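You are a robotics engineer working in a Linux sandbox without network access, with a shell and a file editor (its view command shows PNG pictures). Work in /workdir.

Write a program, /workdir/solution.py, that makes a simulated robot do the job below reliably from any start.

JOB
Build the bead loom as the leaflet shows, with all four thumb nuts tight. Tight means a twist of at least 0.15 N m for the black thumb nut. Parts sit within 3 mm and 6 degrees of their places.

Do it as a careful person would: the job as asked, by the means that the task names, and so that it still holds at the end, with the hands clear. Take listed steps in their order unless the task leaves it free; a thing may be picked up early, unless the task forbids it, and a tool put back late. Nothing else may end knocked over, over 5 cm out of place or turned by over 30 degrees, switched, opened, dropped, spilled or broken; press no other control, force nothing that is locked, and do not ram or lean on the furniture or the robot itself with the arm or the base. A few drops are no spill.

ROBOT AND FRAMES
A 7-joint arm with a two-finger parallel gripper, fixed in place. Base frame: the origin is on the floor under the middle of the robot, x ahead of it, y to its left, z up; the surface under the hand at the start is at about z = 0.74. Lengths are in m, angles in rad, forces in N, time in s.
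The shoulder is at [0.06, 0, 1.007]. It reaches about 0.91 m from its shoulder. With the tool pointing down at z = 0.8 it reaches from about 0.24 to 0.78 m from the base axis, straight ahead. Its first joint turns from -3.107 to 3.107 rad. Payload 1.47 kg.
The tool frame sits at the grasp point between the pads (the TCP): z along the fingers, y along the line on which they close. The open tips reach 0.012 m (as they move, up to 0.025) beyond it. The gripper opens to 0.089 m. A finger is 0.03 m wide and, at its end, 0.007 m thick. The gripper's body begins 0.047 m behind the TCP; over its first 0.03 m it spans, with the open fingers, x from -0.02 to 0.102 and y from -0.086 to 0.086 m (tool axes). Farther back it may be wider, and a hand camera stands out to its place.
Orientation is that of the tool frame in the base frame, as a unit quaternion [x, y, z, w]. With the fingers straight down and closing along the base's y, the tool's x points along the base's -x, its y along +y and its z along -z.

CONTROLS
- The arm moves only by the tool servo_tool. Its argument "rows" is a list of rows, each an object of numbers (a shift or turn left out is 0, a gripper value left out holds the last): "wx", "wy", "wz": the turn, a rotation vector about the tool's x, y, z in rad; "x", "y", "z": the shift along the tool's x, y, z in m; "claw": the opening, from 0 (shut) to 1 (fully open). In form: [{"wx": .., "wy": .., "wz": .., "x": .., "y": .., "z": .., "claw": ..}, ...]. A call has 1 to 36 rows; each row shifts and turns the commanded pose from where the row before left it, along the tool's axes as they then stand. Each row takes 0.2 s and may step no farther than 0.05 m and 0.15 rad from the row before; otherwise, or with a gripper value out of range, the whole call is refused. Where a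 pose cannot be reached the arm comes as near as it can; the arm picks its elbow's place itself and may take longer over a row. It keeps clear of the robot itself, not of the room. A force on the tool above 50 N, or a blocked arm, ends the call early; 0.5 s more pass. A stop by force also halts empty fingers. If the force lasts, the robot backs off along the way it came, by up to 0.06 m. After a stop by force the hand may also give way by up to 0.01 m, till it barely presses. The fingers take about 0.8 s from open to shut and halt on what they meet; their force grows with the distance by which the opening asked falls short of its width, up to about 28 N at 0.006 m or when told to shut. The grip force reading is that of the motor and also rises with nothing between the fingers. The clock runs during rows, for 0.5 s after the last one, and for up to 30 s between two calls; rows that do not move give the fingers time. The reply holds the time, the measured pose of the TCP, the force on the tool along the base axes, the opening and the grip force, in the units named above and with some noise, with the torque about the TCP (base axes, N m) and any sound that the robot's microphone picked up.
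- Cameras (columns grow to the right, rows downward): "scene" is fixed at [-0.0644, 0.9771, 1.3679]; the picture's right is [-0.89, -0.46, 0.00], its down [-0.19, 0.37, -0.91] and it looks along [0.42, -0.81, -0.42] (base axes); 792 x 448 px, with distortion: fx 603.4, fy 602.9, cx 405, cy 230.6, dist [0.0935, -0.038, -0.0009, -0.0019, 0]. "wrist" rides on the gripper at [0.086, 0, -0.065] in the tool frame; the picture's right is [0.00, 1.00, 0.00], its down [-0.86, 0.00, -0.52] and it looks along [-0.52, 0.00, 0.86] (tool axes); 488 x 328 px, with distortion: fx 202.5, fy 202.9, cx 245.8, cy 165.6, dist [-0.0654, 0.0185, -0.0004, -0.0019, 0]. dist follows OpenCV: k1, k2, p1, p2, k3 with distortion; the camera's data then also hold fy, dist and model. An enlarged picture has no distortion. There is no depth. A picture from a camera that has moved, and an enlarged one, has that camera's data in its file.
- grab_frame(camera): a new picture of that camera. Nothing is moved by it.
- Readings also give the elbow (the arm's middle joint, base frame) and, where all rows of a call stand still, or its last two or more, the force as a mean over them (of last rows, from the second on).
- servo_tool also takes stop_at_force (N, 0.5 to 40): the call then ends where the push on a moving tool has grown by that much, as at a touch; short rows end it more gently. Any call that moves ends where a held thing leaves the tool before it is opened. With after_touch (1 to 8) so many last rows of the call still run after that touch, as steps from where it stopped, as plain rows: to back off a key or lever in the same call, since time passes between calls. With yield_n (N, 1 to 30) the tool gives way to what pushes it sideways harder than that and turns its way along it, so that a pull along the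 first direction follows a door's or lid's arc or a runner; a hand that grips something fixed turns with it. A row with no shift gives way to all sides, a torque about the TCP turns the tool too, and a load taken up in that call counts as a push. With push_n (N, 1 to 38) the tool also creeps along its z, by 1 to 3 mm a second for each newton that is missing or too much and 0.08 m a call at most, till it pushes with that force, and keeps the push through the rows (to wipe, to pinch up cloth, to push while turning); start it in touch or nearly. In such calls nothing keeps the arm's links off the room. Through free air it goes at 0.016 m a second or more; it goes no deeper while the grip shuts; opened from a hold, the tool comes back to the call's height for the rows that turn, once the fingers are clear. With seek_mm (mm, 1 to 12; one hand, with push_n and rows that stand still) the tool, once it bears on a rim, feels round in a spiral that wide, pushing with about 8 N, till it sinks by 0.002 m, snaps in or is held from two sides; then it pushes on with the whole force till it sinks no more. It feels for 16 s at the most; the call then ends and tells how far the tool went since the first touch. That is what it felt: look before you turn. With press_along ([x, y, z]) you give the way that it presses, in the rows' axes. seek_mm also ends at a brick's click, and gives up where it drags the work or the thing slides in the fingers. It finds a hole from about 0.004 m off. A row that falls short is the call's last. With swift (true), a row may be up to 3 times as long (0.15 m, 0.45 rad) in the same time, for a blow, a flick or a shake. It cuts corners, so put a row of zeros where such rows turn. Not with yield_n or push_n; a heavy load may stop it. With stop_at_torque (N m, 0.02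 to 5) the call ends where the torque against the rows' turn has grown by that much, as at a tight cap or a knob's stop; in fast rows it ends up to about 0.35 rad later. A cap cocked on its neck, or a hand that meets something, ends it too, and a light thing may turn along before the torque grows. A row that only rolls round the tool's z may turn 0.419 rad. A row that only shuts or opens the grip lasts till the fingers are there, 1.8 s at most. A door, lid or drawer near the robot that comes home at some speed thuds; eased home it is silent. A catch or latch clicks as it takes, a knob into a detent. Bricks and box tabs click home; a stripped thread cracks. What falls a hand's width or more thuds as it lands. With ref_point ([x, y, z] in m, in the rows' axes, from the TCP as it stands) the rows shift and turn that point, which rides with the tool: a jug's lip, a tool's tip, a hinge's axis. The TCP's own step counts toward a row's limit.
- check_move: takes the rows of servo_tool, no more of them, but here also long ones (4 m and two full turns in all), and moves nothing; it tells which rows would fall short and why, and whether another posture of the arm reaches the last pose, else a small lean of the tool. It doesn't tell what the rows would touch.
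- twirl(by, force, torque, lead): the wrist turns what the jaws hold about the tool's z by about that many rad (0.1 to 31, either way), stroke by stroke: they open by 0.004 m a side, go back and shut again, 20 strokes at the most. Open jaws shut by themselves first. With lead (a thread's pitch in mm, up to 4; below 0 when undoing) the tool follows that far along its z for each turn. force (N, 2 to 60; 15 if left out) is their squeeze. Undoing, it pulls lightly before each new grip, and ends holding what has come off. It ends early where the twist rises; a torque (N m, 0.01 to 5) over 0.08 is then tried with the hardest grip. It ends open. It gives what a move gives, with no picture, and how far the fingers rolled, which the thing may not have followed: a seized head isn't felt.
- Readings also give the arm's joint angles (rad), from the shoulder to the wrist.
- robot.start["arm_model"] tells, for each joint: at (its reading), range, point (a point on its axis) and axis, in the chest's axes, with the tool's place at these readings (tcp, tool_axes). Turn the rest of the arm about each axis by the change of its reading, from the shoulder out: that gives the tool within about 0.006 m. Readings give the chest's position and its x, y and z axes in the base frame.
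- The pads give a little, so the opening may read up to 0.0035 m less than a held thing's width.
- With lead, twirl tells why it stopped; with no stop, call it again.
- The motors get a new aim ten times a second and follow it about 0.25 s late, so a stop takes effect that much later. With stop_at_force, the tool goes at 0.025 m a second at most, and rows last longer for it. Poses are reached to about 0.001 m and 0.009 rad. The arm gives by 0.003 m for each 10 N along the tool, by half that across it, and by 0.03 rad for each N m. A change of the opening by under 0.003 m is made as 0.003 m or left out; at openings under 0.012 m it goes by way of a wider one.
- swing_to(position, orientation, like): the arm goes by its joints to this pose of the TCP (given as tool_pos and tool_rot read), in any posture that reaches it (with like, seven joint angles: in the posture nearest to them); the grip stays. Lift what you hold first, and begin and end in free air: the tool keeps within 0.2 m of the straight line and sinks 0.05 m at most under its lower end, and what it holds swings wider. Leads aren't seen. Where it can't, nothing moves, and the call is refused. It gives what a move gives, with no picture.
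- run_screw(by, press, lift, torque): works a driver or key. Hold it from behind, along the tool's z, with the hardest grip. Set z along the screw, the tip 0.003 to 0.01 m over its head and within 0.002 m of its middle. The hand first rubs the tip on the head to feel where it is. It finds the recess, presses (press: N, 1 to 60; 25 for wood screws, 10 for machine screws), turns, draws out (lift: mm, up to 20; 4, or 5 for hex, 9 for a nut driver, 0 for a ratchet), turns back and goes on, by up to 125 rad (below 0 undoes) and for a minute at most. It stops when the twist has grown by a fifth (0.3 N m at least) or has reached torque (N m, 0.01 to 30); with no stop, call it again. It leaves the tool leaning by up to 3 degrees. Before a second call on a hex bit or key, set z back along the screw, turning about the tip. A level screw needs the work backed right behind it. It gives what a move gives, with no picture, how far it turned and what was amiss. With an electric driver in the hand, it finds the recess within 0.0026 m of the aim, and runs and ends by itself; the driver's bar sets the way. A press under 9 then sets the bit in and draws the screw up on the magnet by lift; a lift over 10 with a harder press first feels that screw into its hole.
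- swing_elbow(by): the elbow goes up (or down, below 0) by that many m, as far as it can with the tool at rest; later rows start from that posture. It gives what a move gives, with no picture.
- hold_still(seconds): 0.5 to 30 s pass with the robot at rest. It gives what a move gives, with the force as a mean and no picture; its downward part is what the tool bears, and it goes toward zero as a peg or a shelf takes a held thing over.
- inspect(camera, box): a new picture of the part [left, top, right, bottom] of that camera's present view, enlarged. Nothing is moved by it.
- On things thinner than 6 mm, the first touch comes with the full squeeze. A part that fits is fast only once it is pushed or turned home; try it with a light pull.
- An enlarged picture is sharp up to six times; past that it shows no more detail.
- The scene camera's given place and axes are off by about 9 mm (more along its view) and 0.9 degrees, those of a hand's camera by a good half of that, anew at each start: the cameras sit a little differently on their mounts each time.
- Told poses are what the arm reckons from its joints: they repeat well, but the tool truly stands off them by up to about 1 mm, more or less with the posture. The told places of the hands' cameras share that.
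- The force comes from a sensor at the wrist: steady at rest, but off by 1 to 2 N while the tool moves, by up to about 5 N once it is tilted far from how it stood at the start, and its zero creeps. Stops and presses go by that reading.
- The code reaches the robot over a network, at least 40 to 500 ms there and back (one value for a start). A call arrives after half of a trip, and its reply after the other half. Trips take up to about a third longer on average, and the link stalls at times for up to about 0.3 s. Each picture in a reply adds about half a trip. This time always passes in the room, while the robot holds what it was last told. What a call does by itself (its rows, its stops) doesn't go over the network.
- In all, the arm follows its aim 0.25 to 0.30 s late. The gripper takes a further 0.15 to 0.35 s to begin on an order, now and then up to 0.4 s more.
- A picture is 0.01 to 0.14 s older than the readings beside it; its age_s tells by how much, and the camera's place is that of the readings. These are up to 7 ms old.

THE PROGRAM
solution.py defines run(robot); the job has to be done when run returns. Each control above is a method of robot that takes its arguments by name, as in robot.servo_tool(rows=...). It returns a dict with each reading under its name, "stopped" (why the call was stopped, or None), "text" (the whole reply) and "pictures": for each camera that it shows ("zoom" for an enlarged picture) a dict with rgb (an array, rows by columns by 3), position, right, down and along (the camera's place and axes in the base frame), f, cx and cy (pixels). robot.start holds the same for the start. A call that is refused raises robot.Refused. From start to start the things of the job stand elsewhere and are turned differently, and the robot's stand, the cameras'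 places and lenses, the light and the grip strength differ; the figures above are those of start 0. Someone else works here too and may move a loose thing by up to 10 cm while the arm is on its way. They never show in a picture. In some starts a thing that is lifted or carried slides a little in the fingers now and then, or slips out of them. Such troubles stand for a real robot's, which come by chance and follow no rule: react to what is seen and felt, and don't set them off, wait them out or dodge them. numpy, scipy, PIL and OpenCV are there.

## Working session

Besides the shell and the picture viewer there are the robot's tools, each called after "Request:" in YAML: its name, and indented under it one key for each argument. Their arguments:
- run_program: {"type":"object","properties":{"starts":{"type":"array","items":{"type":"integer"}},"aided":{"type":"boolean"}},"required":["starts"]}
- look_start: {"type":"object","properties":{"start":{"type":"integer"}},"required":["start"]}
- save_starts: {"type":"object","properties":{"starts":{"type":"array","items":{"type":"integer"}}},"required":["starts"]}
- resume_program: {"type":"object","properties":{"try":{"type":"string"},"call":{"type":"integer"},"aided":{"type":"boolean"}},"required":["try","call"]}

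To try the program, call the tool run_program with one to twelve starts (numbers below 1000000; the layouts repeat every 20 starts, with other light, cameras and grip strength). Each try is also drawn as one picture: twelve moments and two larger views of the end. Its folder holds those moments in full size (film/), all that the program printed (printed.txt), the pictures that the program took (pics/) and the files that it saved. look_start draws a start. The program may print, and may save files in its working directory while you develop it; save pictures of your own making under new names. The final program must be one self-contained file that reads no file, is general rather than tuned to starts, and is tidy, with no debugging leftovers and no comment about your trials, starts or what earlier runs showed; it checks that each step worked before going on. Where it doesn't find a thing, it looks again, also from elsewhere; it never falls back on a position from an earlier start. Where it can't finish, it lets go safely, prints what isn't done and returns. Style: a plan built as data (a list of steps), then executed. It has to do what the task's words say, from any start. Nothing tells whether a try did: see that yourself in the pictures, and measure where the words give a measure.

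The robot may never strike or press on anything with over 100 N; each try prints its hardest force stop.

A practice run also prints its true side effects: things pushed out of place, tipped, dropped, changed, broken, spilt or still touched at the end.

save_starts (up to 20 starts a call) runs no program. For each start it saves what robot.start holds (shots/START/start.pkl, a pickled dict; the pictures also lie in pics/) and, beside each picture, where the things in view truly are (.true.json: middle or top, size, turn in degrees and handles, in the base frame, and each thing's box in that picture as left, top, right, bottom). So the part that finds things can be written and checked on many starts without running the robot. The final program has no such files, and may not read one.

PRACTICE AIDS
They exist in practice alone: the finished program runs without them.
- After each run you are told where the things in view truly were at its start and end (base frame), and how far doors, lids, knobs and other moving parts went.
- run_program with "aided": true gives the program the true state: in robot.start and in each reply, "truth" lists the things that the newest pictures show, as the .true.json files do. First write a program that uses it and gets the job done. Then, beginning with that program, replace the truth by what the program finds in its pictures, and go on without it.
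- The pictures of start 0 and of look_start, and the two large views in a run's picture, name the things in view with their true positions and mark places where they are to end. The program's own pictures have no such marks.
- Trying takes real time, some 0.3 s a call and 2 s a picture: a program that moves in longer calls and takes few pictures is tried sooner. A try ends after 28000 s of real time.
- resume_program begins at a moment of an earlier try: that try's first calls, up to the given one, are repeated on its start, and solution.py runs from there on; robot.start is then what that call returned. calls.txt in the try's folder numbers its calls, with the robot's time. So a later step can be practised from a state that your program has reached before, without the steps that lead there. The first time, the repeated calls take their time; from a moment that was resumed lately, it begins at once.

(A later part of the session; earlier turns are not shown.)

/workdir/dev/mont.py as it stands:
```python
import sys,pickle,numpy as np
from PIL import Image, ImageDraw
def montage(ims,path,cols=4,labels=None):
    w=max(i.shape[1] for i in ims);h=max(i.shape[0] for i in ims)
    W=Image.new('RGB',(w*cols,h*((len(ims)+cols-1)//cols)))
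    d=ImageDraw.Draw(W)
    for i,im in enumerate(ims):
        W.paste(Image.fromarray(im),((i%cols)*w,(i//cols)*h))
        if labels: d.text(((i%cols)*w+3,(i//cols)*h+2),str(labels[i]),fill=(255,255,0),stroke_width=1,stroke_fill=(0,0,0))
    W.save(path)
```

```bash
cd /workdir; cat src/b_vision.py src/c_arm.py
```

```text
# ---------------------------------------------------------------- pictures

class View:
    """An undistorted picture, the camera's pose, and the things that stand between it and the room."""

    def __init__(self, picture, mount=np.eye(4), screens=()):
        axes = np.array([picture["right"], picture["down"], picture["along"]]).T
        self.told = pose(picture["position"], Rotation.from_matrix(axes).as_matrix())
        self.camera = self.told @ mount
        self.focal, self.middle = picture["f"], np.array([picture["cx"], picture["cy"]])
        self.rgb, self.screens = picture["rgb"], screens
        self.size = np.array(self.rgb.shape[1::-1])
        self.image = cv2.GaussianBlur(np.sqrt(self.rgb.astype(np.float32) + 20), (0, 0), 0.8)

    @property
    def eye(self):
        return self.camera[:3, 3]

    @cached_property
    def hue(self):
        """Red and blue over green, as logarithms."""
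        logs = 2 * np.log(self.image)
        return logs[..., [0, 2]] - logs[..., 1:2]

    @cached_property
    def edginess(self):
        """For each of eight directions, how clear an edge lies across it near each pixel (0 to 1)."""
        smooth = cv2.GaussianBlur(self.image, (0, 0), 0.7)
        dy, dx = np.gradient(smooth, axis=(0, 1)) / np.linalg.norm(smooth, axis=2, keepdims=True)
        a, b = (cv2.GaussianBlur(square.sum(2), (0, 0), 1.2) for square in (dx * dx - dy * dy, 2 * dx * dy))
        power = np.hypot(a, b) + 1e-9
        maps = [np.maximum(a * np.cos(turn) + b * np.sin(turn), 0) / power for turn in np.arange(8) * np.pi / 4]
        return np.array([cv2.dilate(m ** 2 * power / (power + 0.015 ** 2), np.ones((3, 3))) for m in maps])

    def project(self, points):
        local = (points - self.eye) @ self.camera[:3, :3]
        return local[..., :2] / np.maximum(local[..., 2:], 1e-3) * self.focal + self.middle

    def pixels(self, points):
        """The rows and columns of these points, kept within the picture."""
        pixels = np.clip(self.project(points) + 0.5, 0, self.size - 1).astype(int)
        return pixels[..., 1], pixels[..., 0]

    def frames(self, pixels):
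        return np.all((pixels > 3) & (pixels < self.size - 4), axis=-1)

    def shows(self, points, others=()):
        """Which points are in the picture and behind neither the hand nor the other things."""
        shown = self.frames(self.project(points))
        for thing, margin in [(s, 2 * MM) for s in self.screens] + [(o, -0.15 * MM) for o in others]:
            back = inv(thing.pose)
            shown[shown] = ~thing.shape.hides(apply(back, points[shown]), apply(back, self.eye), margin)
        return shown

    def outline(self, shape, T):
        """Points on the shape's visible edges, and the edges' normals in the picture."""
        points, tangents = shape.outline(apply(inv(T), self.eye))
        points = apply(T, points)
        along = unit(self.project(points + 1e-4 * tangents @ T[:3, :3].T) - self.project(points))
        return points, np.c_[-along[:, 1], along[:, 0]]

    def match(self, shape, T, reach, others):
        """Seeks the edges within reach pixels of where the pose T puts them. Offsets are nan where there is none."""
        points, normals = self.outline(shape, T)
        shown = self.shows(points, others)
        points, normals = points[shown], normals[shown]
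        if not len(points):
            return points, normals, np.zeros(0)
        steps, along = np.arange(-reach - 2, reach + 3), np.c_[normals[:, 1], -normals[:, 0]]
        across = self.project(points)[:, None] + steps[:, None] * normals[:, None]
        profile = sum(cv2.remap(self.image, (across + side * along[:, None]).astype(np.float32), None,
                                cv2.INTER_LINEAR, borderMode=cv2.BORDER_REPLICATE) for side in (-1.5, 0, 1.5))
        slope = (np.linalg.norm(profile[:, 2:] - profile[:, :-2], axis=2)
                 / np.linalg.norm(profile, axis=2).mean(1, keepdims=True))
        before, here, after = slope[:, :-2], slope[:, 1:-1], slope[:, 2:]
        merit = (here >= before) * (here > after) * here * np.exp(-0.5 * (steps[2:-2] / (0.6 * reach)) ** 2)
        best = np.arange(len(points)), merit.argmax(1)
        offsets = steps[2:-2][best[1]] + (0.5 * (before - after) / np.minimum(before - 2 * here + after, -1e-9))[best]
        return points, normals, np.where((merit[best] > 0) & (here[best] > 0.025), offsets, np.nan)

    def gradients(self, points, normals):
        """How many pixels each point moves along its normal for each metre that it moves in the room."""
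        local = (points - self.eye) @ self.camera[:3, :3]
        inward = -(normals * local[:, :2]).sum(1) / local[:, 2]
        return np.c_[normals, inward] * (self.focal / local[:, 2:]) @ self.camera[:3, :3].T


def fit(shape, T, views, spread, others=(), reaches=(8, 5, 3, 2, 2), axes=np.eye(3), calibrate=False):
    """Draws the pose T onto the edges in the views; returns it and the share of its edges that were found.

    spread: how far T may be off along and about the given axes.
    With calibrate, the camera's place on its mount is fitted too, and the views are corrected.
    """
    spread = np.r_[spread, [8 * MM] * 3 + [0.015] * 3 if calibrate else [1e-9] * 6]
    moved, share = np.zeros(12), 0.0
    for reach in reaches:
        rows, offsets = [np.zeros((0, 12))], [np.zeros(0)]
        for view in views:
            points, normals, found = view.match(shape, T, reach, others)
            pull = view.gradients(points, normals)
            rows.append(np.hstack([pull @ axes, np.cross(points - T[:3, 3], pull) @ axes, -pull @ view.camera[:3, :3],
                                   -np.cross(points - view.eye, pull) @ view.camera[:3, :3]]) * spread)
            offsets.append(found)
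        rows, offsets = np.vstack(rows), np.concatenate(offsets)
        found = ~np.isnan(offsets)
        if found.sum() < 12:
            return T, 0.0
        rows, offsets, step = rows[found], offsets[found], np.zeros(12)
        for scale in np.array([4, 2, 1.4, 1, 1]) * max(0.6, reach / 4):
            weighted = rows.T * min(1, 40 / len(rows)) ** 0.5 / (1 + ((offsets - rows @ step) / scale) ** 2)
            step = np.linalg.solve(weighted @ rows + np.eye(12), weighted @ offsets - moved)
        share = np.sum(abs(offsets - rows @ step) < 1.0) / len(found)
        moved += step
        step *= spread
        T = pose(T[:3, 3] + axes @ step[:3], pose(turn=axes @ step[3:6])[:3, :3] @ T[:3, :3])
        if calibrate:
            for view in views:
                view.camera = view.camera @ pose(step[6:9], step[9:])
    return T, share


def thinned(count, most):
    return np.linspace(0, count - 1, min(count, most)).astype(int)


def likeness(kind, T, views, shifts=np.zeros((1, 3)), others=()):
    """How well the views show this kind of thing at T, moved by each of the shifts (0 to 1)."""
    edges, hues = [], []
    for view in views:
        points, normals = view.outline(kind.shape, T)
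        chosen = thinned(len(points), 70)
        points, normals = points[chosen], normals[chosen]
        shown = view.shows(points, others)
        if shown.mean() < 0.4:
            continue
        direction = np.round(np.arctan2(normals[:, 1], normals[:, 0]) * 8 / np.pi).astype(int) % 8
        edges.append(view.edginess[direction[shown, None], *view.pixels(points[shown, None] + shifts)])
        hue = view.hue[view.pixels(apply(T, kind.shape.core)[:, None] + shifts)]
        hues.append(np.exp(-0.5 * ((hue - kind.hue) ** 2).sum(-1) / 0.25 ** 2))
    if not edges:
        return np.zeros(len(shifts))
    return np.vstack(edges).mean(0) * (0.2 + 0.8 * np.vstack(hues).mean(0))


def grid(radius, step):
    steps = np.arange(-round(radius / step), round(radius / step) + 1) * step
    return np.array([(x, y, 0) for x in steps for y in steps])


def scan(kind, stances, spot, views, step):
    """The best of the stances within six steps of the spot, and its likeness."""
    shifts, best = grid(6 * step, step), (0.0, shifted(stances[0], spot))
    for stance in stances:
        scores = likeness(kind, shifted(stance, spot), views, shifts)
        if scores.max() > best[0]:
            best = scores.max(), shifted(stance, spot + shifts[scores.argmax()])
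    return best

# ---------------------------------------------------------------- the arm

FULL_OPENING = 0.089
CAMERA_OUTWARD = np.diag([1.0, -1.0, -1.0])


class Arm:
    """Moves the tool to poses in the base frame and keeps the latest readings."""

    def __init__(self, robot):
        self.robot = robot
        self.model = {key: np.array(value) for key, value in robot.start["arm_model"].items()}
        self.chest = pose(robot.start["chest position"], np.array(robot.start["chest axes"]).T)
        self.shoulder = apply(self.chest, self.model["point"][0])
        self.read(robot.start)
        self.aim = self.pose

    def read(self, reply):
        self.reply = reply
        self.pose = pose(reply["tool_pos"], Rotation.from_quat(reply["tool_rot"]).as_matrix())
        self.opening = reply["opening"]
        self.joints = np.array(reply["joint angles"])
        self.force = np.array(reply.get("mean force", reply["contact_force"]))
        return reply["stopped"]

    def forward(self, joints):
        """The tool's pose at these joint angles, and its Jacobian."""
        T, points, axes = self.chest, [], []
        for point, axis, angle in zip(self.model["point"], self.model["axis"], joints - self.model["at"]):
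            points.append(apply(T, point))
            axes.append(T[:3, :3] @ axis)
            step = pose(turn=axis * angle)
            T = T @ shifted(step, point - step[:3, :3] @ point)
        T = T @ pose(self.model["tcp"], self.model["tool_axes"].T)
        return T, np.hstack([np.cross(axes, T[:3, 3] - points), axes]).T

    def posture(self, T):
        """Joint angles that reach T with the elbow up, or None."""
        bearing, _, _, _, _, roll = self.polar(T)
        joints = np.array([bearing, 0.3, 0.0, 1.7, 0.0, 1.1, roll])
        free = [0, 1, 3, 4, 5, 6]
        for _ in range(14):
            now, jacobian = self.forward(joints)
            error = np.r_[T[:3, 3] - now[:3, 3], rotvec(T @ inv(now))]
            if norm(error) < 1e-3:
                low, high = self.model["range"].T
                return joints if np.all((joints > low + 0.05) & (joints < high - 0.05)) else None
            J = jacobian[:, free]
            step = np.linalg.solve(J.T @ J + 1e-5 * np.eye(6), J.T @ error)
            joints[free] += step * min(1, 0.6 / norm(step))
        return None

    def polar(self, T):
        """T as bearing, reach and height about the shoulder, lean of the tool (two numbers) and roll."""
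        dx, dy = T[:2, 3] - self.shoulder[:2]
        bearing = np.arctan2(dy, dx)
        local = flat(0, 0, 0, -bearing) @ T
        lean = turn_between(-Z, local[:3, 2])
        roll = -yaw_of(pose(turn=-lean) @ local)
        return np.array([bearing, np.hypot(dx, dy), T[2, 3], lean[0], lean[1], roll])

    def from_polar(self, values):
        bearing, reach, height, lean_x, lean_y, roll = values
        return (flat(*self.shoulder[:2], 0, bearing) @ pose((reach, 0, height), (lean_x, lean_y, 0))
                @ flat(0, 0, 0, -roll) @ pose(turn=CAMERA_OUTWARD))

    def arc(self, start, end):
        """Poses from start to end round the shoulder, which never wind up the wrist."""
        a, b = self.polar(start), self.polar(end)
        length = np.hypot(norm((b - a)[1:3]), abs(b[0] - a[0]) * max(a[1], b[1]))
        count = int(max(length / 0.045, norm(b[3:5] - a[3:5]) / 0.13, abs(b[5] - a[5]) / 0.13)) + 1
        return [self.from_polar(a + (b - a) * (i + 1) / count) for i in range(count)]

    def follow(self, path, step=0.048, opening=None, **options):
        """Goes through the poses of path in straight rows; returns why it stopped early, or None."""
        poses = [self.aim]
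        for T in path:
            start = poses[-1]
            shift, turn = T[:3, 3] - start[:3, 3], rotvec(inv(start) @ T)
            count = int(max(norm(shift) / step, norm(turn) / 0.148)) + 1
            poses += [shifted(start @ pose(turn=turn * i / count), shift * i / count) for i in range(1, count + 1)]
        for first in range(0, len(poses) - 1, 36):
            part = poses[first:first + 37]
            rows = [self.row(inv(a) @ b, opening) for a, b in zip(part, part[1:])]
            stopped = self.read(self.robot.servo_tool(rows=rows, **options))
            if stopped or norm(self.pose[:3, 3] - part[-1][:3, 3]) > 4 * MM or "push_n" in options:
                self.aim = self.pose
                if stopped:
                    return stopped
            else:
                drift = inv(part[-1]) @ self.pose
                self.aim = part[-1] @ pose(drift[:3, 3] / 4, rotvec(drift) / 4)
        return None

    @staticmethod
    def row(step, opening):
        row = dict(zip(("x", "y", "z", "wx", "wy", "wz"), map(float, (*step[:3, 3], *rotvec(step)))))
        if opening is not None:
            row["claw"] = float(np.clip(opening / FULL_OPENING, 0, 1))
        return row

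    def grip(self, opening):
        self.read(self.robot.servo_tool(rows=[{"claw": float(np.clip(opening / FULL_OPENING, 0, 1))}]))

    def swing(self, T):
        """Goes to T by the joints and ends with the elbow up."""
        self.read(self.robot.swing_to(position=T[:3, 3].tolist(), like=self.posture(T).tolist(),
                                      orientation=Rotation.from_matrix(T[:3, :3]).as_quat().tolist()))
        self.aim = T if norm(self.pose[:3, 3] - T[:3, 3]) < 2 * MM else self.pose
```

```bash
cd /workdir; cat src/d_plan.py src/e_scene.py
```

```text
# ---------------------------------------------------------------- choosing grips and viewpoints

CARRY_HEIGHT = TABLE + 0.088
CAMERA = np.array([0.086, 0, -0.065])


def clearance(hand, T, things):
    """The least distance from the hand at T to the things and to the table."""
    corners = apply(T, hand.corners)
    gap = corners[:, 2].min() - TABLE
    for thing in things:
        if norm((thing.middle - T[:3, 3])[:2]) < thing.shape.radius + 0.2:
            skin = apply(inv(T) @ thing.pose, thing.shape.skin)
            gap = min(gap, hand.gap(skin).min(), thing.shape.gap(apply(inv(thing.pose), corners)).min())
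    return gap


def lifted(T, low_points):
    """The tool's pose T, raised until these points of its frame are at the carrying height."""
    return shifted(T, max(0.0, CARRY_HEIGHT - apply(T, low_points)[:, 2].min()) * Z)


@dataclass(eq=False)
class Grip:
    """The tool's pose in a part's frame, the part's width there, and a cost that grows as the hold gets poorer."""
    pose: np.ndarray
    width: float
    cost: float


@cache
def grips(kind):
    found = []
    for (frame, width), tilt, flip, bite in itertools.product(kind.pinches, range(-90, 91, 10), (0, np.pi), kind.bites):
        tip = tip_reach(width)
        G = frame @ flat(0, 0, 0, flip) @ pose(turn=np.radians(tilt) * Y) @ pose((bite * MM - tip) * Z)
        skin = apply(inv(G), kind.shape.skin)
        touched = skin[(abs(skin[:, 1]) > width / 2 - 0.3 * MM) & (abs(skin[:, 0]) < 0.015) & (skin[:, 2] < tip)]
        if len(touched) > 3 and hand_shape(width).gap(skin).min() > -0.3 * MM:
            depth, extent = tip - touched[:, 2].min(), norm(np.ptp(touched[:, ::2], axis=0))
            off_centre = norm(apply(inv(G), kind.shape.middle)[:1] - touched[:, :1].mean(0))
            found.append(Grip(G, width, 0.006 / (depth + 0.001) + 0.004 / (extent + 0.001) + 8 * width + 15 * off_centre))
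    return found


@dataclass(eq=False)
class Reach:
    """A part's pose (one of those in which it is the same), the opening round it, and the cost of being there."""
    pose: np.ndarray
    opening: float
    cost: float


class Planner:
    """Finds grips and viewpoints that the arm can reach without touching anything."""

    def __init__(self, arm):
        self.arm = arm

    def strain(self, T):
        lean, roll = np.arccos(np.clip(-T[2, 2], -1, 1)), self.arm.polar(T)[5]
        return np.inf if lean > 1.35 or abs(roll) > 2.6 else (lean / 0.4) ** 2 + lean + (roll / 2) ** 4 + abs(roll) / 20

    def reachable(self, T, spare=6 * MM):
        return self.arm.posture(shifted(T, spare * unit((T[:3, 3] - self.arm.shoulder) * (1, 1, 0)))) is not None

    def options(self, kind, T, grip):
        """The part's equal poses at T, the easiest first."""
        poses = [T @ turn for turn in kind.turns if (T @ turn @ grip.pose)[2, 2] < -0.2]
        return sorted(((self.strain(P @ grip.pose), P) for P in poses), key=lambda option: option[0])

    def reach(self, kind, T, grip, things, margins, bound=np.inf):
        """The cheapest way to have the hand round a part at T, if there is one under the bound."""
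        best = None
        for (strain, P), margin in itertools.product(self.options(kind, T, grip), margins):
            cost, tool = strain + (margins[0] - margin) / 6, P @ grip.pose
            if cost >= bound:
                continue
            hand = hand_shape(grip.width + 2 * margin * MM)
            low = np.vstack([hand.corners, apply(inv(grip.pose), kind.shape.skin)])
            if not (self.reachable(tool) and self.reachable(lifted(tool, low), 2 * MM)):
                continue
            gap = min(clearance(hand, tool, things), clearance(hand_shape(grip.width), tool, things))
            cost += (max(0.0, 6 * MM - gap) / (3.5 * MM)) ** 2
            if gap > 1.2 * MM and cost < bound:
                best, bound = Reach(P, grip.width + 2 * margin * MM, cost), cost
        return best

    def transfer(self, kind, start, end, things, level=False):
        """The cheapest (cost, grip, pick, place) that takes a part from start to end, or None."""
        ranked, best = [], None
        for grip in grips(kind):
            sides = [self.options(kind, T, grip) for T in (start, end)]
            if all(sides) and not (level and (end @ grip.pose)[2, 2] > -0.999):
                ranked.append((grip.cost + sides[0][0][0] + sides[1][0][0], sides[1][0][0], grip))
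        for least, least_place, grip in sorted(ranked, key=lambda entry: entry[0]):
            bound = best[0] if best else 40.0
            if least >= bound:
                break
            pick = self.reach(kind, start, grip, things, (7, 4, 2.5), bound - grip.cost - least_place)
            place = pick and self.reach(kind, end, grip, things, (4, 2), bound - grip.cost - pick.cost)
            if place:
                best = grip.cost + pick.cost + place.cost, grip, pick, place
        return best

    def viewpoint(self, target, distance, things, roll=0.0, slant=0.3):
        """A tool pose from which the camera sees the target, as near as may be to this roll and slant."""
        bearing = np.arctan2(*(target - self.arm.shoulder)[1::-1])
        for turn, less in sorted(itertools.product((1, 0.7, 0.4, 0), np.arange(0, 1.2, 0.15)),
                                 key=lambda change: change[1] - change[0]):
            side = flat(*target, bearing - roll * turn) @ pose(turn=(slant - less) * Y)
            T = side @ pose(distance * Z, -0.33 * Y) @ pose(turn=CAMERA_OUTWARD) @ pose(-CAMERA)
            hand = hand_shape(FULL_OPENING)
            if (apply(T, hand.corners)[:, 2].min() > CARRY_HEIGHT and self.reachable(T)
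                    and clearance(hand, T, things) > 0.03):
                return T
        return None

    def route(self, start, end, hand, things):
        """Poses from start to end that keep off the things, by a way nearer to the robot where need be."""
        best = -np.inf, None
        for inward, upward in ((0, 0), (0.04, 0.02), (0.08, 0.04), (0.14, 0.06)):
            between = (self.arm.polar(start) + self.arm.polar(end)) / 2 + (0, -inward, upward, 0, 0, 0)
            stops = [start, *[self.arm.from_polar(between)] * (inward > 0), end]
            path = [T for a, b in zip(stops, stops[1:]) for T in self.arm.arc(a, b)]
            gap = min(clearance(hand, T, things) for T in path)
            if gap > min(0.02, *(clearance(hand, T, things) - 2 * MM for T in (start, end))):
                return path
            best = max(best, (gap, path), key=lambda entry: entry[0])
        return best[1]


# ---------------------------------------------------------------- what stands where

ON_TABLE = (0.01, 0.01, 0.8 * MM, 0.003, 0.003, 0.1)
CERTAIN = 0.40


class Unfinished(Exception):
    """The job cannot go on."""


def best_scan(kind, stances, spots, views, step):
    return max((scan(kind, stances, spot, views, step) for spot in spots), key=lambda found: found[0])


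def turned(T, angles):
    """T moved to the origin and turned about the vertical by each angle."""
    return [flat(0, 0, 0, angle) @ pose(turn=T[:3, :3]) for angle in angles]


def nearest_views(views, point, count):
    seeing = [view for view in views if view.shows(np.array([point, point + 0.03 * Z])).all()]
    return sorted(seeing, key=lambda view: norm(view.eye - point) / view.focal)[:count]


class Scene:
    """The bed, the fixtures and the parts, as last seen."""

    def __init__(self):
        self.bed = self.leaflet = None
        self.trays, self.holders, self.parts = [], [], []
        self.mount = np.eye(4)

    def things(self, *apart_from):
        known = [self.bed, self.leaflet, *self.trays, *self.holders, *self.parts]
        return [thing for thing in known if thing is not None and thing not in apart_from]

    def around(self, point, *apart_from):
        return [t for t in self.things(*apart_from) if norm((t.middle - point)[:2]) < t.shape.radius + 0.1]

    def loose(self, kind):
        return [part for part in self.parts if part.kind is kind and part.step is None]

    def set_bed(self, T):
        for part in self.parts:
            if part.step:
                part.pose = T @ inv(self.bed.pose) @ part.pose
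        self.bed.pose = T

    def on_floor(self, point):
        """The place under this point on the table, a tray or the bed."""
        for thing, height in [(self.bed, BED_TOP)] + [(tray, FELT) for tray in self.trays]:
            if np.all(abs(apply(inv(thing.pose), point)[:2]) < thing.shape.blocks[0, :2, 1]):
                return np.r_[point[:2], thing.pose[2, 3] + height]
        return np.r_[point[:2], self.bed.pose[2, 3]]

    def frame(self):
        """Midway between the trays, with x away from the robot."""
        a, b = (tray.pose[:3, 3] for tray in self.trays)
        away = np.cross(Z, b - a)
        away *= np.sign(away @ (a + b))
        return flat(*(a + b) / 2, np.arctan2(away[1], away[0]))

    def sketch(self, view):
        """Finds the bed, the trays and the leaflet roughly in one wide view; tells whether all were clear."""
        spots = [spot + TABLE * Z for spot in grid(1.0, 0.12) if 0.25 < norm(spot) < 0.85 and spot[0] > -0.2]
        score, T = best_scan(BED, BED.stances(0.007), spots, [view], 0.01)
        self.bed, scores = Thing(BED, T), [score - 0.15]
        spots = [spot for spot in spots if 0.15 < norm(spot - T[:3, 3]) < 0.5]
        found = [best_scan(kind, kind.stances(0.014), spots, [view], 0.01) for kind in TRAYS]
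        self.trays = [Thing(kind, T) for kind, (_, T) in zip(TRAYS, found)]
        behind = self.frame() @ pose(0.2 * X, np.pi / 6 * Y)
        found.append(best_scan(LEAFLET, turned(behind, np.arange(-7, 8) * 0.04), behind[:3, 3] + grid(0.08, 0.08),
                               [view], 0.007))
        self.leaflet = Thing(LEAFLET, found[-1][1])
        return min(scores + [score for score, _ in found]) > 0.25

    def calibrate(self, views):
        """Fits the bed and the hand camera's place on its mount to views from many sides."""
        best = 0.0, None, None
        for guess in sorted(grid(0.02, 0.02), key=norm):
            for view in views:
                view.camera = view.told @ pose(turn=guess)
            close = nearest_views(views, self.bed.middle, 4)
            T = self.bed.pose
            for step, swing in ((0.012, 0.05), (0.003, 0.015)):
                _, T = scan(BED, turned(T, np.arange(-4, 5) * swing), T[:3, 3], close, step)
            T, share = fit(BED.shape, T, views, ON_TABLE, reaches=(14, 10, 8, 5, 3, 2, 2), calibrate=True)
            best = max(best, (share, T, inv(views[0].told) @ views[0].camera), key=lambda entry: entry[0])
            if share > 0.62:
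                break
        share, T, self.mount = best
        if share < 0.5:
            return False
        for view in views:
            view.camera = view.told @ self.mount
        holes = Shape(holes=BED.shape.holes / MM, rods=[(0, 0, 0, 1, 1)])
        T = max((T, T @ flat(0, 0, 0, np.pi)), key=lambda T: fit(holes, T, views, [1e-6] * 6, reaches=(3,))[1])
        self.leaflet.pose = shifted(self.leaflet.pose, T[:3, 3] - self.bed.pose[:3, 3])
        self.bed.pose = T
        return True

    def refine(self, thing, views, steps, spread=ON_TABLE):
        for step in steps:
            angles = np.arange(-4, 5) * 1.5 * step / thing.shape.radius
            score, thing.pose = scan(thing.kind, turned(thing.pose, angles), thing.pose[:3, 3], views, step)
        thing.pose, share = fit(thing.shape, thing.pose, views, spread, reaches=(5, 3, 3))
        note("refine", thing.kind.name, score, share)  #dev

    def find_fixtures(self, views):
        self.refine(self.leaflet, views, (0.005,), (0.01, 0.01, 1e-4, 1e-3, 1e-3, 0.03))
        for tray in self.trays:
            close = nearest_views(views, tray.middle, 3)
            tray.pose[2, 3] = self.bed.pose[2, 3]
            self.refine(tray, close, (0.015, 0.004), (0.01, 0.01, 1e-4, 1e-3, 1e-3, 0.03))
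            spots = [self.on_floor(spot) for spot in apply(tray.pose, grid(0.1, 0.05) * (1, 0.5, 0))]
            ways = turned(tray.pose, [turn + slip for turn in (0, QUARTER) for slip in (-0.04, 0, 0.04)])
            holder = Thing(HOLDER, best_scan(HOLDER, ways, spots, close, 0.004)[1])
            self.refine(holder, nearest_views(views, holder.middle, 3) or close, (0.002,))
            self.holders.append(holder)
            self.fill(holder, views)

    def fill(self, holder, views):
        """Finds the comb and the pin that stand in a holder."""
        ways = []
        for T in (holder.pose, holder.pose @ flat(0, 0, 0, np.pi)):
            ways.append([self.examine(kind, T @ place, views) for kind, place in IN_HOLDER.items()])
        note("fill", [[round(s, 2) for s, _ in way] for way in ways])  #dev
        for score, part in max(ways, key=lambda way: sum(score for score, _ in way)):
            if score > CERTAIN / 2:
                self.parts.append(part)

    def examine(self, kind, T, views, *apart_from):
        """Fits a part at rest near T; returns how sure that is, and the part."""
        middle = apply(T, kind.shape.middle)
        views = nearest_views(views, middle, 4)
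        others = [thing for thing in self.around(middle, *apart_from) if thing not in self.trays]
        T, share = fit(kind.shape, T, views, (5 * MM, 5 * MM, 0.8 * MM, 0.003, 0.003, 0.2), others, (8, 5, 3, 2))
        part = Thing(kind, T)
        if kind is REEL:
            flank = apply(T, kind.shape.skin[abs(kind.shape.skin[:, 2] - 0.015) < 0.009])
            hues = [view.hue[view.pixels(flank[view.shows(flank, [part])])][:, 0] for view in views]
            part.redness = np.median(np.concatenate(hues + [[0.3]]))
        return share * likeness(kind, T, views, others=others)[0], part

    def detect(self, kind, views, spots, count, rests=slice(1)):
        """Adds up to count new parts of this kind that rest near the spots; returns them."""
        stances, guesses, added = kind.stances(3 * MM, rests), [], []
        for spot in map(self.on_floor, spots):
            close = nearest_views(views, spot, 2)
            if close:
                guesses.append(scan(kind, stances, spot, close, 3 * MM))
        guesses.sort(key=lambda guess: -guess[0])
        examined = [self.examine(kind, T, views) for score, T in guesses[:4 * count + 8] if score > 0.35]
        note("detect", kind.name, np.round(sorted([s for s, _ in examined])[::-1], 2))  #dev
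        for score, part in sorted(examined, key=lambda entry: -entry[0]):
            inside = apply(part.pose, kind.shape.core)
            free = all(t.shape.gap(apply(inv(t.pose), inside)).min() > 0 for t in self.around(part.middle))
            if score > CERTAIN and free and len(added) < count:
                added.append(part)
                self.parts.append(part)
        return added

    def work_area(self, spacing):
        """Spots all over the trays and the table between them."""
        half = norm((self.trays[0].pose - self.trays[1].pose)[:3, 3]) / 2 + 0.13
        return apply(self.frame(), [(x, y, 0) for x in spaced(-0.2, 0.2, spacing) for y in spaced(-half, half, spacing)])
```

```bash
cd /workdir; cat src/f_job.py dev/hooks.py dev/lib.py dev/mj.py
```

```text
# ---------------------------------------------------------------- the job

BED_VIEWS = [(-0.3, -1.9, 0.25), (0.2, -1.3, 0.65), (0.0, 0.0, -0.25), (-0.2, 1.3, 0.65), (0.3, 1.9, 0.25)]
IN_HAND = (3 * MM, 1.5 * MM, 1.5 * MM, 0.01, 0.08, 0.01)


class Job:
    def __init__(self, robot):
        self.robot = robot
        self.arm = Arm(robot)
        self.planner = Planner(self.arm)
        self.scene = Scene()
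        self.lens = View(robot.start["pictures"]["wrist"])
        self.lens.camera = inv(self.arm.pose) @ self.lens.told

    # ------------------------------------------------------------ looking

    def snap(self, points=None, zoom=1.55):
        """A picture by the hand's camera: enlarged round these points, or of the part above the fingers."""
        size = self.lens.size
        middle = size * (0.5, 0.0)
        if points is not None:
            pixels = self.lens.project(apply(inv(self.arm.pose), points))
            middle = (pixels.min(0) + pixels.max(0)) / 2
            zoom = np.clip(min(size / (np.ptp(pixels, axis=0) + 30)), 1, zoom)
        corner = np.clip(middle - size / zoom / 2, 0, size - size / zoom)
        reply = self.robot.inspect(camera="wrist", box=[*map(float, corner), *map(float, corner + size / zoom)])
        fingers = Thing(Kind("hand", hand_shape(self.arm.opening, []), ()), self.arm.pose)
        return View(reply["pictures"]["zoom"], self.scene.mount, [fingers])

    def overview(self):
        height, width = self.robot.start["pictures"]["scene"]["rgb"].shape[:2]
        return View(self.robot.inspect(camera="scene", box=[0, 0, width, height])["pictures"]["zoom"])

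    def look_at(self, target, roll=0.0, slant=0.15, distance=0.29):
        T = self.planner.viewpoint(target, distance, self.scene.things(), roll, slant)
        if T is None:
            note("no viewpoint", target, roll, slant)  #dev
            return []
        self.travel(T, FULL_OPENING)
        return [self.snap()]

    def survey(self):
        scene = self.scene
        if not scene.sketch(self.overview()):
            raise Unfinished("the bed, the trays or the leaflet cannot be made out")
        frame = scene.frame()
        away, left = frame[:3, 0], frame[:3, 1]
        first, second = sorted(scene.trays, key=lambda tray: -tray.middle @ left)
        self.arm.swing(self.planner.viewpoint(first.middle + 0.05 * away, 0.29, scene.things(), 0.0, 0.15))
        views = [self.snap()] + self.look_at(first.middle - 0.06 * away)
        views += self.look_at(frame[:3, 3] - 0.09 * away + 0.09 * left)
        for shift, roll, slant in BED_VIEWS:
            views += self.look_at(scene.bed.middle + 0.2 * shift * left - 0.03 * Z, roll, slant)
        views += self.look_at(frame[:3, 3] - 0.09 * away - 0.09 * left)
        views += self.look_at(second.middle - 0.06 * away) + self.look_at(second.middle + 0.05 * away)
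        if not scene.calibrate(views):
            raise Unfinished("the bed cannot be measured")
        note("mount", scene.mount[:3, 3] / MM, rotvec(scene.mount) / MM, "bed", scene.bed.pose[:3, 3])  #dev
        scene.find_fixtures(views)
        area = scene.work_area(0.036)
        for kind in (NUT, REEL, POST, ROLLER):
            spots = [spot for spot in area if kind is not ROLLER or scene.on_floor(spot)[2] > TABLE + 3 * MM]
            scene.detect(kind, views, spots, sum(step.kind is kind for step in PLAN))
        show("survey", views, scene.things())  #dev
        compare(self)  #dev

    # ------------------------------------------------------------ moving

    def travel(self, T, opening=None):
        """Goes to T above everything that stands on the table."""
        hand = hand_shape(max(self.arm.opening, opening or 0))
        return self.arm.follow(self.planner.route(self.arm.aim, T, hand, [self.scene.leaflet]), opening=opening)

    def lower(self, T, slow_at=(), force=4.0):
        """Goes straight to T, in short rows near the given heights above it; tells whether it touched something."""
        start = self.arm.aim
        drop = start[2, 3] - T[2, 3]
        heights = [drop]
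        while heights[-1] > 0:
            near = any(-3.5 * MM < heights[-1] - height < 7 * MM for height in slow_at)
            heights.append(max(0.0, heights[-1] - (1.5 if near else 5) * MM))
        return self.arm.follow([shifted(T, height * Z) for height in heights[1:]], stop_at_force=force)

    def rise(self, low_points):
        return self.arm.follow([lifted(self.arm.aim, low_points)], step=0.02)

    # ------------------------------------------------------------ one step

    def choose(self, step):
        """The loose part that is the easiest to fit, and how to take it there."""
        scene, seat = self.scene, self.scene.bed.pose @ step.seat
        parts = sorted(scene.loose(step.kind), key=lambda part: norm(part.middle - seat[:3, 3]))
        if step.red is not None:
            parts = [(max if step.red else min)(parts, key=lambda part: part.redness)]
        best = None
        for part in parts:
            plan = self.planner.transfer(part.kind, part.pose, seat, scene.things(part), level=step.twist > 0)
            if plan and (best is None or plan[0] < best[1][0] - 0.5):
                best = part, plan
            if best and best[1][0] < 2.5:
                break
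        if best is None:
            raise Unfinished(f"no way to take a {step.kind.name}")
        return best

    def pick(self, part, grip, reach):
        arm, scene = self.arm, self.scene
        hand = hand_shape(reach.opening)
        self.travel(lifted(reach.pose @ grip.pose, hand.corners), reach.opening)
        view = self.snap(apply(part.pose, part.shape.skin), 3)
        score, seen = scene.examine(part.kind, reach.pose, [view], part)
        note("pick", round(score, 2), (seen.pose - reach.pose)[:3, 3] / MM, "lean", arm.polar(arm.pose)[3:], "red", seen.redness)  #dev
        show("pick", [view], [seen])  #dev
        if score < CERTAIN * 0.7:
            raise Unfinished("part not where it was")
        part.pose = seen.pose
        tool = part.pose @ grip.pose
        arm.follow([shifted(tool, (arm.aim[2, 3] - tool[2, 3] - 5 * MM) * Z)])
        touched = self.lower(tool)
        note("  down", touched, (arm.pose - tool)[:3, 3] / MM)  #dev
        arm.grip(0)
        note("  grip", arm.opening / MM, arm.reply["finger_force"], arm.force)  #dev
        held = inv(arm.pose) @ part.pose
        stopped = self.rise(np.vstack([hand.corners, apply(held, part.shape.skin)]))
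        note("  lift", stopped, arm.opening / MM, arm.force)  #dev
        return held

    def sight(self, part, held, step, turn):
        """Sees the bed and the held part in one picture; returns the part's pose in the hand."""
        arm, scene = self.arm, self.scene
        skin = apply(arm.pose @ held, part.shape.skin)
        view = self.snap(np.vstack([skin, skin - (skin[:, 2].min() - TABLE - BED_TOP) * Z]), 2.3)
        T, share = fit(part.shape, arm.pose @ held, [view], IN_HAND, (), (10, 6, 4, 3, 2), arm.pose[:3, :3])
        change = inv(arm.pose) @ T @ inv(held)
        part.pose = T
        mounted = [p for p in scene.parts if p.step or p is part]
        B, bed_share = fit(BED.shape, scene.bed.pose, [view], (3 * MM, 3 * MM, 0.8 * MM, 0.003, 0.003, 0.01), mounted,
                           (10, 6, 4, 3, 2))
        seat = scene.bed.pose @ step.seat  #dev
        note("  sight %.2f" % share, (inv(arm.pose) @ T - held)[:3, 3] / MM, np.degrees(rotvec(change)),  #dev
             "bed %.2f" % bed_share, arm.pose[:3, :3].T @ (B @ step.seat - seat)[:3, 3] / MM, np.degrees(rotvec(B @ inv(scene.bed.pose))))  #dev
        scene.set_bed(B)
        show("sight", [view], [part, scene.bed], mounted)  #dev
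        return inv(arm.pose) @ T

    def insert(self, part, held, step, reach):
        arm, scene = self.arm, self.scene
        turn = inv(scene.bed.pose @ step.seat) @ reach.pose
        goal = lambda: scene.bed.pose @ step.seat @ turn @ inv(held)
        low = np.vstack([hand_shape(arm.opening).corners, apply(held, part.shape.skin)])
        stopped = self.travel(lifted(goal(), low))
        note("  carry", stopped, arm.opening / MM, "roll", arm.polar(arm.pose)[5], "joints", arm.joints)  #dev
        if stopped:
            raise Unfinished("dropped")
        held = self.sight(part, held, step, turn)
        arm.follow([shifted(goal(), (arm.aim[2, 3] - goal()[2, 3] - 2 * MM) * Z), shifted(goal(), (step.rims[0] + 8) * MM * Z)], step=0.015)
        held = self.sight(part, held, step, turn)
        off = lambda: arm.pose[:3, :3].T @ (arm.pose @ held - goal() @ held)[:3, 3] / MM  #dev
        height = lambda: (arm.pose @ held - goal() @ held)[2, 3]
        arm.follow([shifted(goal(), (step.rims[0] + 5) * MM * Z)])
        note("  above", off())  #dev
        touched = self.lower(shifted(goal(), -6 * MM * Z), [(rim + 6) * MM for rim in (*step.rims, 0)])
        note("  touch", off(), arm.force, touched)  #dev
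        for _ in range(2):
            if height() > 1.5 * MM and not step.twist:
                down = (arm.pose[:3, :3].T @ -Z).tolist()
                before = height()
                arm.follow([arm.aim] * 3, push_n=10, seek_mm=3, press_along=down)
                note("  seek", off(), arm.force, arm.reply["text"][-330:])  #dev
                if height() > before - 1.5 * MM:
                    break
        if step.twist:
            for _ in range(5):
                arm.read(self.robot.twirl(by=31, force=15, torque=step.twist, lead=1.0))
                note("  twirl", off(), arm.joints[6], arm.reply["text"])  #dev
                if "tight" in arm.reply["text"] or "twist" in arm.reply["text"]:
                    break
            arm.aim = arm.pose
        arm.grip(reach.opening)
        part.pose, part.step = scene.bed.pose @ step.seat @ turn, step
        self.rise(hand_shape(reach.opening).corners - 0.02 * np.array([0, 0, -1]))
        view = self.snap(apply(part.pose, part.shape.skin), 3)
        T, share = fit(part.shape, part.pose, [view], [3 * MM] * 3 + [0.03] * 3, scene.things(part), (10, 6, 4, 3, 2))
        note("  result %.2f" % share, scene.bed.pose[:3, :3].T @ (T - part.pose)[:3, 3] / MM, np.degrees(rotvec(T @ inv(part.pose))))  #dev
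        show("result", [view], [Thing(part.kind, T)])  #dev

    def carry_out(self, step):
        note("==", step.name, self.arm.reply["time_s"])  #dev
        part, (_, grip, pick, place) = self.choose(step)
        held = self.pick(part, grip, pick)
        self.insert(part, held, step, place)


def run(robot):
    job = Job(robot)
    try:
        job.survey()
        for step in PLAN:
            job.carry_out(step)
    except Unfinished as reason:
        print(reason)
    finally:  #dev
        flush()  #dev


# dev hooks
import time as _time
np.set_printoptions(precision=2, suppress=True, linewidth=200)
_LOG = open("log.txt", "w")
_IMS = []
def note(*a):
    print(*[np.round(x, 3) if isinstance(x, (float, np.floating)) else x for x in a], file=_LOG, flush=True)
def _overlay(v, bodies, others=()):
    im = v.rgb.copy()
    for b in bodies:
        P, n = v.outline(b.shape, b.pose); P = P[v.shows(P, [o for o in others if o is not b])]
        im[v.pixels(P)] = (0, 255, 255)
    return im
def show(tag, views, bodies, others=()):
    for v in views:
        _IMS.append(0)
        cv2.imwrite(f"v{len(_IMS):03d}_{tag}.jpg", _overlay(v, bodies, others)[..., ::-1], [cv2.IMWRITE_JPEG_QUALITY, 92])
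def compare(job):
    tr = job.robot.start.get("truth")
    note("found", {k.name: len(job.scene.loose(k)) for k in (POST, ROLLER, NUT, COMB, PIN, REEL)}, [round(p.redness, 2) for p in job.scene.loose(REEL)])
    if tr:
        note("errors", [round(min(norm((t.middle - x["centre"])[:2]) for t in job.scene.things()) / MM, 1) for x in tr])
def flush():
    _LOG.flush()
import sys,pickle,glob,time,os
sys.path.insert(0,'/workdir/dev')
from mont import montage
for _f in os.environ.get('SRC','a_geometry b_shapes b_vision b_things c_arm d_plan').split(): exec(compile(open(f'/workdir/src/{_f}.py').read(),_f,'exec'))
np.set_printoptions(precision=3,suppress=True,linewidth=170)
def overlay(v,bodies,sc=1,others=()):
    im=cv2.resize(v.rgb,None,fx=sc,fy=sc,interpolation=cv2.INTER_CUBIC)
    for b in bodies:
        P,n=v.outline(b.shape,b.pose);P=P[v.shows(P,[o for o in others if o is not b])]
        for u in v.project(P):
            x,y=np.round((u+.5)*sc-.5).astype(int); im[y,x]=(0,255,255)
            if sc>1: im[y:y+2,x:x+2]=(0,255,255)
    return im
def truth_body(t):
    n=t['name'];x,y,z=t['centre'];a=np.radians(t['yaw']);f=t['foot_top_z'][0]
    if n=='warp roller': return Thing(ROLLER,flat(x,y,.7555,a+np.pi/2)@pose(turn=(0,np.pi/2,0)))
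    s={'loom bed':BED,'loom post':POST,'red warp comb':COMB,'reel pin':PIN,'red thread reel':REEL,'white thread reel':REEL,'black thumb nut':NUT}[n]
    return Thing(s,flat(x,y,f,a))
SETS=sorted(glob.glob('/workdir/runs/00[89]*/log.pkl'))
def undist(pic):
    K=np.array([[pic['f'],0,pic['cx']],[0,pic['fy'],pic['cy']],[0,0,1]]); K2=K.copy(); K2[1,1]=pic['f']
    return dict(pic,rgb=cv2.undistort(pic['rgb'],K,np.array(pic['dist']),None,K2))
import sys,glob,cv2
sys.path.insert(0,'/workdir/dev')
from mont import montage
d=sys.argv[1];sel=[]
for a in sys.argv[2:]:
    if '-' in a: x,y=map(int,a.split('-'));sel+=range(x,y+1)
    else: sel.append(int(a))
F=[glob.glob(f'{d}/v{i:03d}_*.jpg') for i in sel];F=[f[0] for f in F if f]
montage([cv2.imread(f)[...,::-1].copy() for f in F],'/workdir/pics/c.png',3,labels=[f.split('/')[-1][:-4] for f in F])
```

View /workdir/start0/pics/000_scene.png

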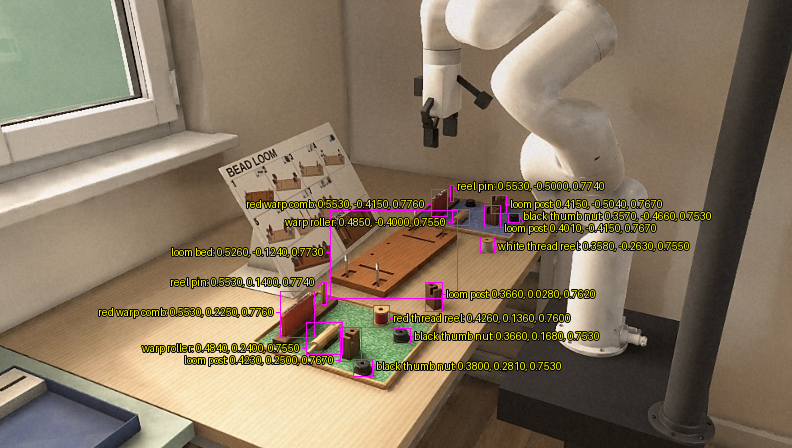

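```bash
cd /workdir; cut -c1-230 runs/010_start15/log.txt | head -90; ls runs/010_start0 | head -80; ls runs/010_start0/pics | head -20
```

```text
no viewpoint [ 0.45 -0.01  0.74] 0.0 -0.25
mount [ 2.32  3.5  10.05] [-0.84  3.1  -2.27] bed [ 0.46 -0.02  0.74]
refine leaflet 0.0 0.385
refine green tray 0.343 0.188
refine holder 0.505 0.451
fill [[np.float64(0.04), np.float64(0.01)], [np.float64(0.1), np.float64(0.01)]]
refine blue tray 0.517 0.347
refine holder 0.673 0.648
fill [[np.float64(0.38), np.float64(0.0)], [np.float64(0.16), np.float64(0.03)]]
detect thumb nut [0.59 0.59 0.58 0.58 0.55 0.51 0.51 0.5  0.49 0.2  0.14]
detect reel [0.75 0.7  0.7  0.24 0.23 0.23 0.2  0.17 0.16 0.15 0.15 0.15 0.15 0.14 0.11 0.08]
detect post [0.69 0.69 0.69 0.6  0.59 0.59 0.49 0.21 0.2  0.2  0.18 0.14 0.12 0.12 0.1  0.1  0.1  0.1  0.09 0.09 0.08 0.07 0.   0.  ]
detect roller [0.74 0.74 0.73 0.73 0.68 0.68 0.31 0.12 0.11 0.1  0.1  0.09 0.05 0.   0.   0.  ]
found {'post': 4, 'roller': 2, 'thumb nut': 4, 'comb': 1, 'pin': 0, 'reel': 2} [np.float64(0.35), np.float64(0.1)]
errors [1.0, 1.2, 1.0, 0.5, 69.6, 42.8, 1.5, 1.0, 1.1, 0.6, 0.9, 58.1, 1.0, 1.1, 0.7, 0.8]
== post 1 44.8
pick 0.81 [-0.21 -0.8  -0.73] lean [-0.01 -0.   -0.85] red 0.0
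  down None [0.06 0.25 0.32]
  grip 17.9 20.4 [0.02 0.19 0.01]
  lift None 17.9 [ 0.2  0.  -0.2]
  carry None 17.9 roll -1.168 joints [ 1.81 -0.82 -1.37  2.39 -0.9   1.15 -0.49]
  sight 0.95 [-0.23  0.66 -0.71] [ 0.22 -0.36 -0.01] bed 0.72 [-0.25  0.13 -0.09] [-0.02  0.02 -0.04]
  sight 0.98 [ 0.88 -0.33 -0.17] [-0.23  0.04 -0.06] bed 0.74 [ 0.33 -0.39 -0.02] [-0.    0.01  0.1 ]
  above [  0.43   0.08 -60.45]
  touch [ 0.29  0.17 -5.06] [-0.3 -0.3  0.8] stopped in row 20: the force on the tool changed by as much as was asked; the commanded pose now lies on the row's line, as far along as the tool got
  seek [ 0.22 -0.55  0.84] [-1.47 -1.77  6.55] llow a turn about the tool's z of: [4.014, -2.793]
the tool went since the first touch: [-0.0009, 0.0003, -0.0055]
chest position: [0.0, -0.0001, 1.0071]
chest axes: [[1.0, 0.0, 0.0], [0.0, 1.0, 0.0], [0.0, 0.0, 1.0]]
stopped in row 3: it sank and bears again, or is held from two sides; the commanded pose is now the measured one
  result 0.80 [-1.76  0.29  0.43] [ 1.2  -1.01  0.03]
== post 2 103.5
pick 0.76 [-0.84 -0.39 -0.61] lean [-0.   -0.    0.34] red 0.0
  down None [ 0.29 -0.5   0.3 ]
  grip 34.1 20.3 [ 0.02  0.09 -0.01]
  lift None 34.1 [ 0.1  0.  -0.6]
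  carry None 34.1 roll 0.333 joints [ 2.13 -0.43 -1.81  2.17 -0.52  0.94  0.71]
  sight 0.87 [-0.22  1.32  0.58] [-0.15  0.64 -0.02] bed 0.71 [-0.06  0.17  0.05] [ 0.01  0.09 -0.18]
  sight 0.76 [-0.07 -0.66 -0.16] [0.09 0.3  0.08] bed 0.65 [0.12 0.02 0.  ] [ 0.01 -0.04  0.05]
  above [ -1.22   0.35 -60.44]
  touch [-0.56  0.64  1.06] [-0.1 -0.1  0.4] stopped in row 24: the force on the tool changed by as much as was asked; the commanded pose now lies on the row's line, as far along as the tool got
  result 0.73 [ 0.51 -0.4  -0.82] [-0.35  0.09 -0.11]
== post 3 129.0
pick 0.68 [ 0.2   0.59 -0.48] lean [ 0.   -0.    1.18] red 0.0
  down None [-0.11 -0.01  0.43]
  grip 34.1 20.2 [0.13 0.16 0.05]
  lift None 34.1 [ 0.2  0.4 -0.4]
  carry None 34.1 roll -0.337 joints [ 1.78  0.24 -2.22  2.48  0.27  0.82 -0.55]
  sight 0.87 [ 0.26 -0.14  0.13] [ 0.06  0.57 -0.28] bed 0.75 [0.12 0.11 0.01] [0.01 0.04 0.04]
  sight 0.85 [ 0.39 -0.01 -0.22] [-0.06 -0.04  0.03] bed 0.75 [-0.12  0.14 -0.17] [-0.02 -0.    0.  ]
  above [ -0.27   1.01 -59.77]
  touch [ 0.03 -0.64  0.42] [0.  0.1 0.3] stopped in row 24: the force on the tool changed by as much as was asked; the commanded pose now lies on the row's line, as far along as the tool got
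  result 0.92 [-0.39 -0.1  -1.38] [-0.28  0.17  0.05]
== post 4 156.6
pick 0.68 [-1.01  0.42 -0.58] lean [-0.    0.01  0.03] red 0.0
  down None [-0.68 -0.38 -0.51]
  grip 34.1 19.9 [-0.08  0.32  0.02]
  lift None 34.1 [-0.1  0.2 -0.2]
  carry None 34.1 roll -0.275 joints [ 1.65 -0.23 -1.99  2.21 -0.29  0.86 -0.06]
  sight 0.89 [0.2  0.51 2.48] [-0.14  0.85  0.17] bed 0.67 [ 0.07 -0.16  0.13] [0.01 0.02 0.02]
  sight 0.93 [-0.19  0.3  -0.56] [-0.09 -1.27  0.05] bed 0.70 [-0.02  0.17 -0.3 ] [-0.02 -0.03 -0.03]
  above [ -0.14   0.41 -60.28]
  touch [ 0.14 -0.19 -4.89] [-0.3  0.2  0.1] stopped in row 20: the force on the tool changed by as much as was asked; the commanded pose now lies on the row's line, as far along as the tool got
  seek [-0.68 -0.    0.91] [-1.62  0.66  6.85] low a turn about the tool's z of: [3.316, -3.491]
the tool went since the first touch: [-0.0007, -0.0002, -0.0059]
chest position: [0.0, -0.0001, 1.0071]
chest axes: [[1.0, 0.0, 0.0], [0.0, 1.0, 0.0], [0.0, 0.0, 1.0]]
stopped in row 3: it sank and bears again, or is held from two sides; the commanded pose is now the measured one
  result 0.87 [ 0.19 -0.72 -0.43] [-0.33  0.02  0.09]
== roller 1 182.7
pick 0.6 [-0.25 -0.73 -0.42] lean [-0.    0.   -0.86] red 0.0
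  down None [0.31 0.42 0.65]
  grip 20.8 20.0 [-0.22  0.3  -0.24]
  lift None 20.8 [-0.1  0.5 -0.5]
  carry None 20.8 roll 0.342 joints [ 2.   -0.11 -1.73  2.35 -0.15  0.78  0.45]
  sight 0.61 [-2.22 -0.47  2.14] [-0.   -2.01  0.01] bed 0.62 [ 0.3  -0.1   0.02] [ 0.02 -0.08  0.03]
  sight 0.52 [-0.29  0.16  0.98] [ 0.01  0.27 -0.3 ] bed 0.64 [-0.2  -0.13 -0.  ] [ 0.02  0.01 -0.03]
  above [  0.08  -0.32 -27.75]
  touch [  0.63   0.51 -16.44] [-0.1  0.1 -0.4] stopped in row 8: the force on the tool changed by as much as was asked; the commanded pose now lies on the row's line, as far along as the tool got
  seek [ 1.01 -0.59 -6.69] [-1.19 -0.05  5.18] llow a turn about the tool's z of: [2.618, -4.189]
the tool went since the first touch: [-0.0002, 0.0002, -0.0057]
chest position: [0.0, -0.0001, 1.0071]
chest axes: [[1.0, 0.0, 0.0], [0.0, 1.0, 0.0], [0.0, 0.0, 1.0]]
stopped in row 3: it sank and bears again, or is held from two sides; the commanded pose is now the measured one
  seek [-2.91  0.56 10.47] [-0.84  0.12  6.59] llow a turn about the tool's z of: [2.618, -4.189]
the tool went since the first touch: [-0.0028, -0.0009, -0.017]
chest position: [0.0, -0.0001, 1.0071]
chest axes: [[1.0, 0.0, 0.0], [0.0, 1.0, 0.0], [0.0, 0.0, 1.0]]
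stopped in row 3: it sank and bears again, or is held from two sides; the commanded pose is now the measured one
  result 0.83 [ 0.97 -1.2  -1.18] [-0.04 -0.45 -0.22]
calls.txt
film
film.png
log.txt
pics
printed.txt
solution.py
v001_survey.jpg
v002_survey.jpg
v003_survey.jpg
v004_survey.jpg
v005_survey.jpg
v006_survey.jpg
v007_survey.jpg
v008_survey.jpg
v009_survey.jpg
v010_survey.jpg
v011_survey.jpg
v012_pick.jpg
v013_sight.jpg
v014_sight.jpg
v015_result.jpg
v016_pick.jpg
v017_sight.jpg
v018_sight.jpg
v019_result.jpg
v020_pick.jpg
v021_sight.jpg
v022_sight.jpg
v023_result.jpg
v024_pick.jpg
v025_sight.jpg
v026_sight.jpg
v027_result.jpg
v028_pick.jpg
v029_sight.jpg
v030_sight.jpg
v031_result.jpg
v032_pick.jpg
v033_sight.jpg
v034_sight.jpg
v035_result.jpg
v036_pick.jpg
v037_sight.jpg
v038_sight.jpg
v039_result.jpg
v040_pick.jpg
000_scene.json
000_scene.png
000_wrist.json
000_wrist.png
001_zoom.json
001_zoom.png
004_zoom.json
004_zoom.png
006_zoom.json
006_zoom.png
009_zoom.json
009_zoom.png
011_zoom.json
011_zoom.png
014_zoom.json
014_zoom.png
017_zoom.json
017_zoom.png
020_zoom.json
020_zoom.png
```

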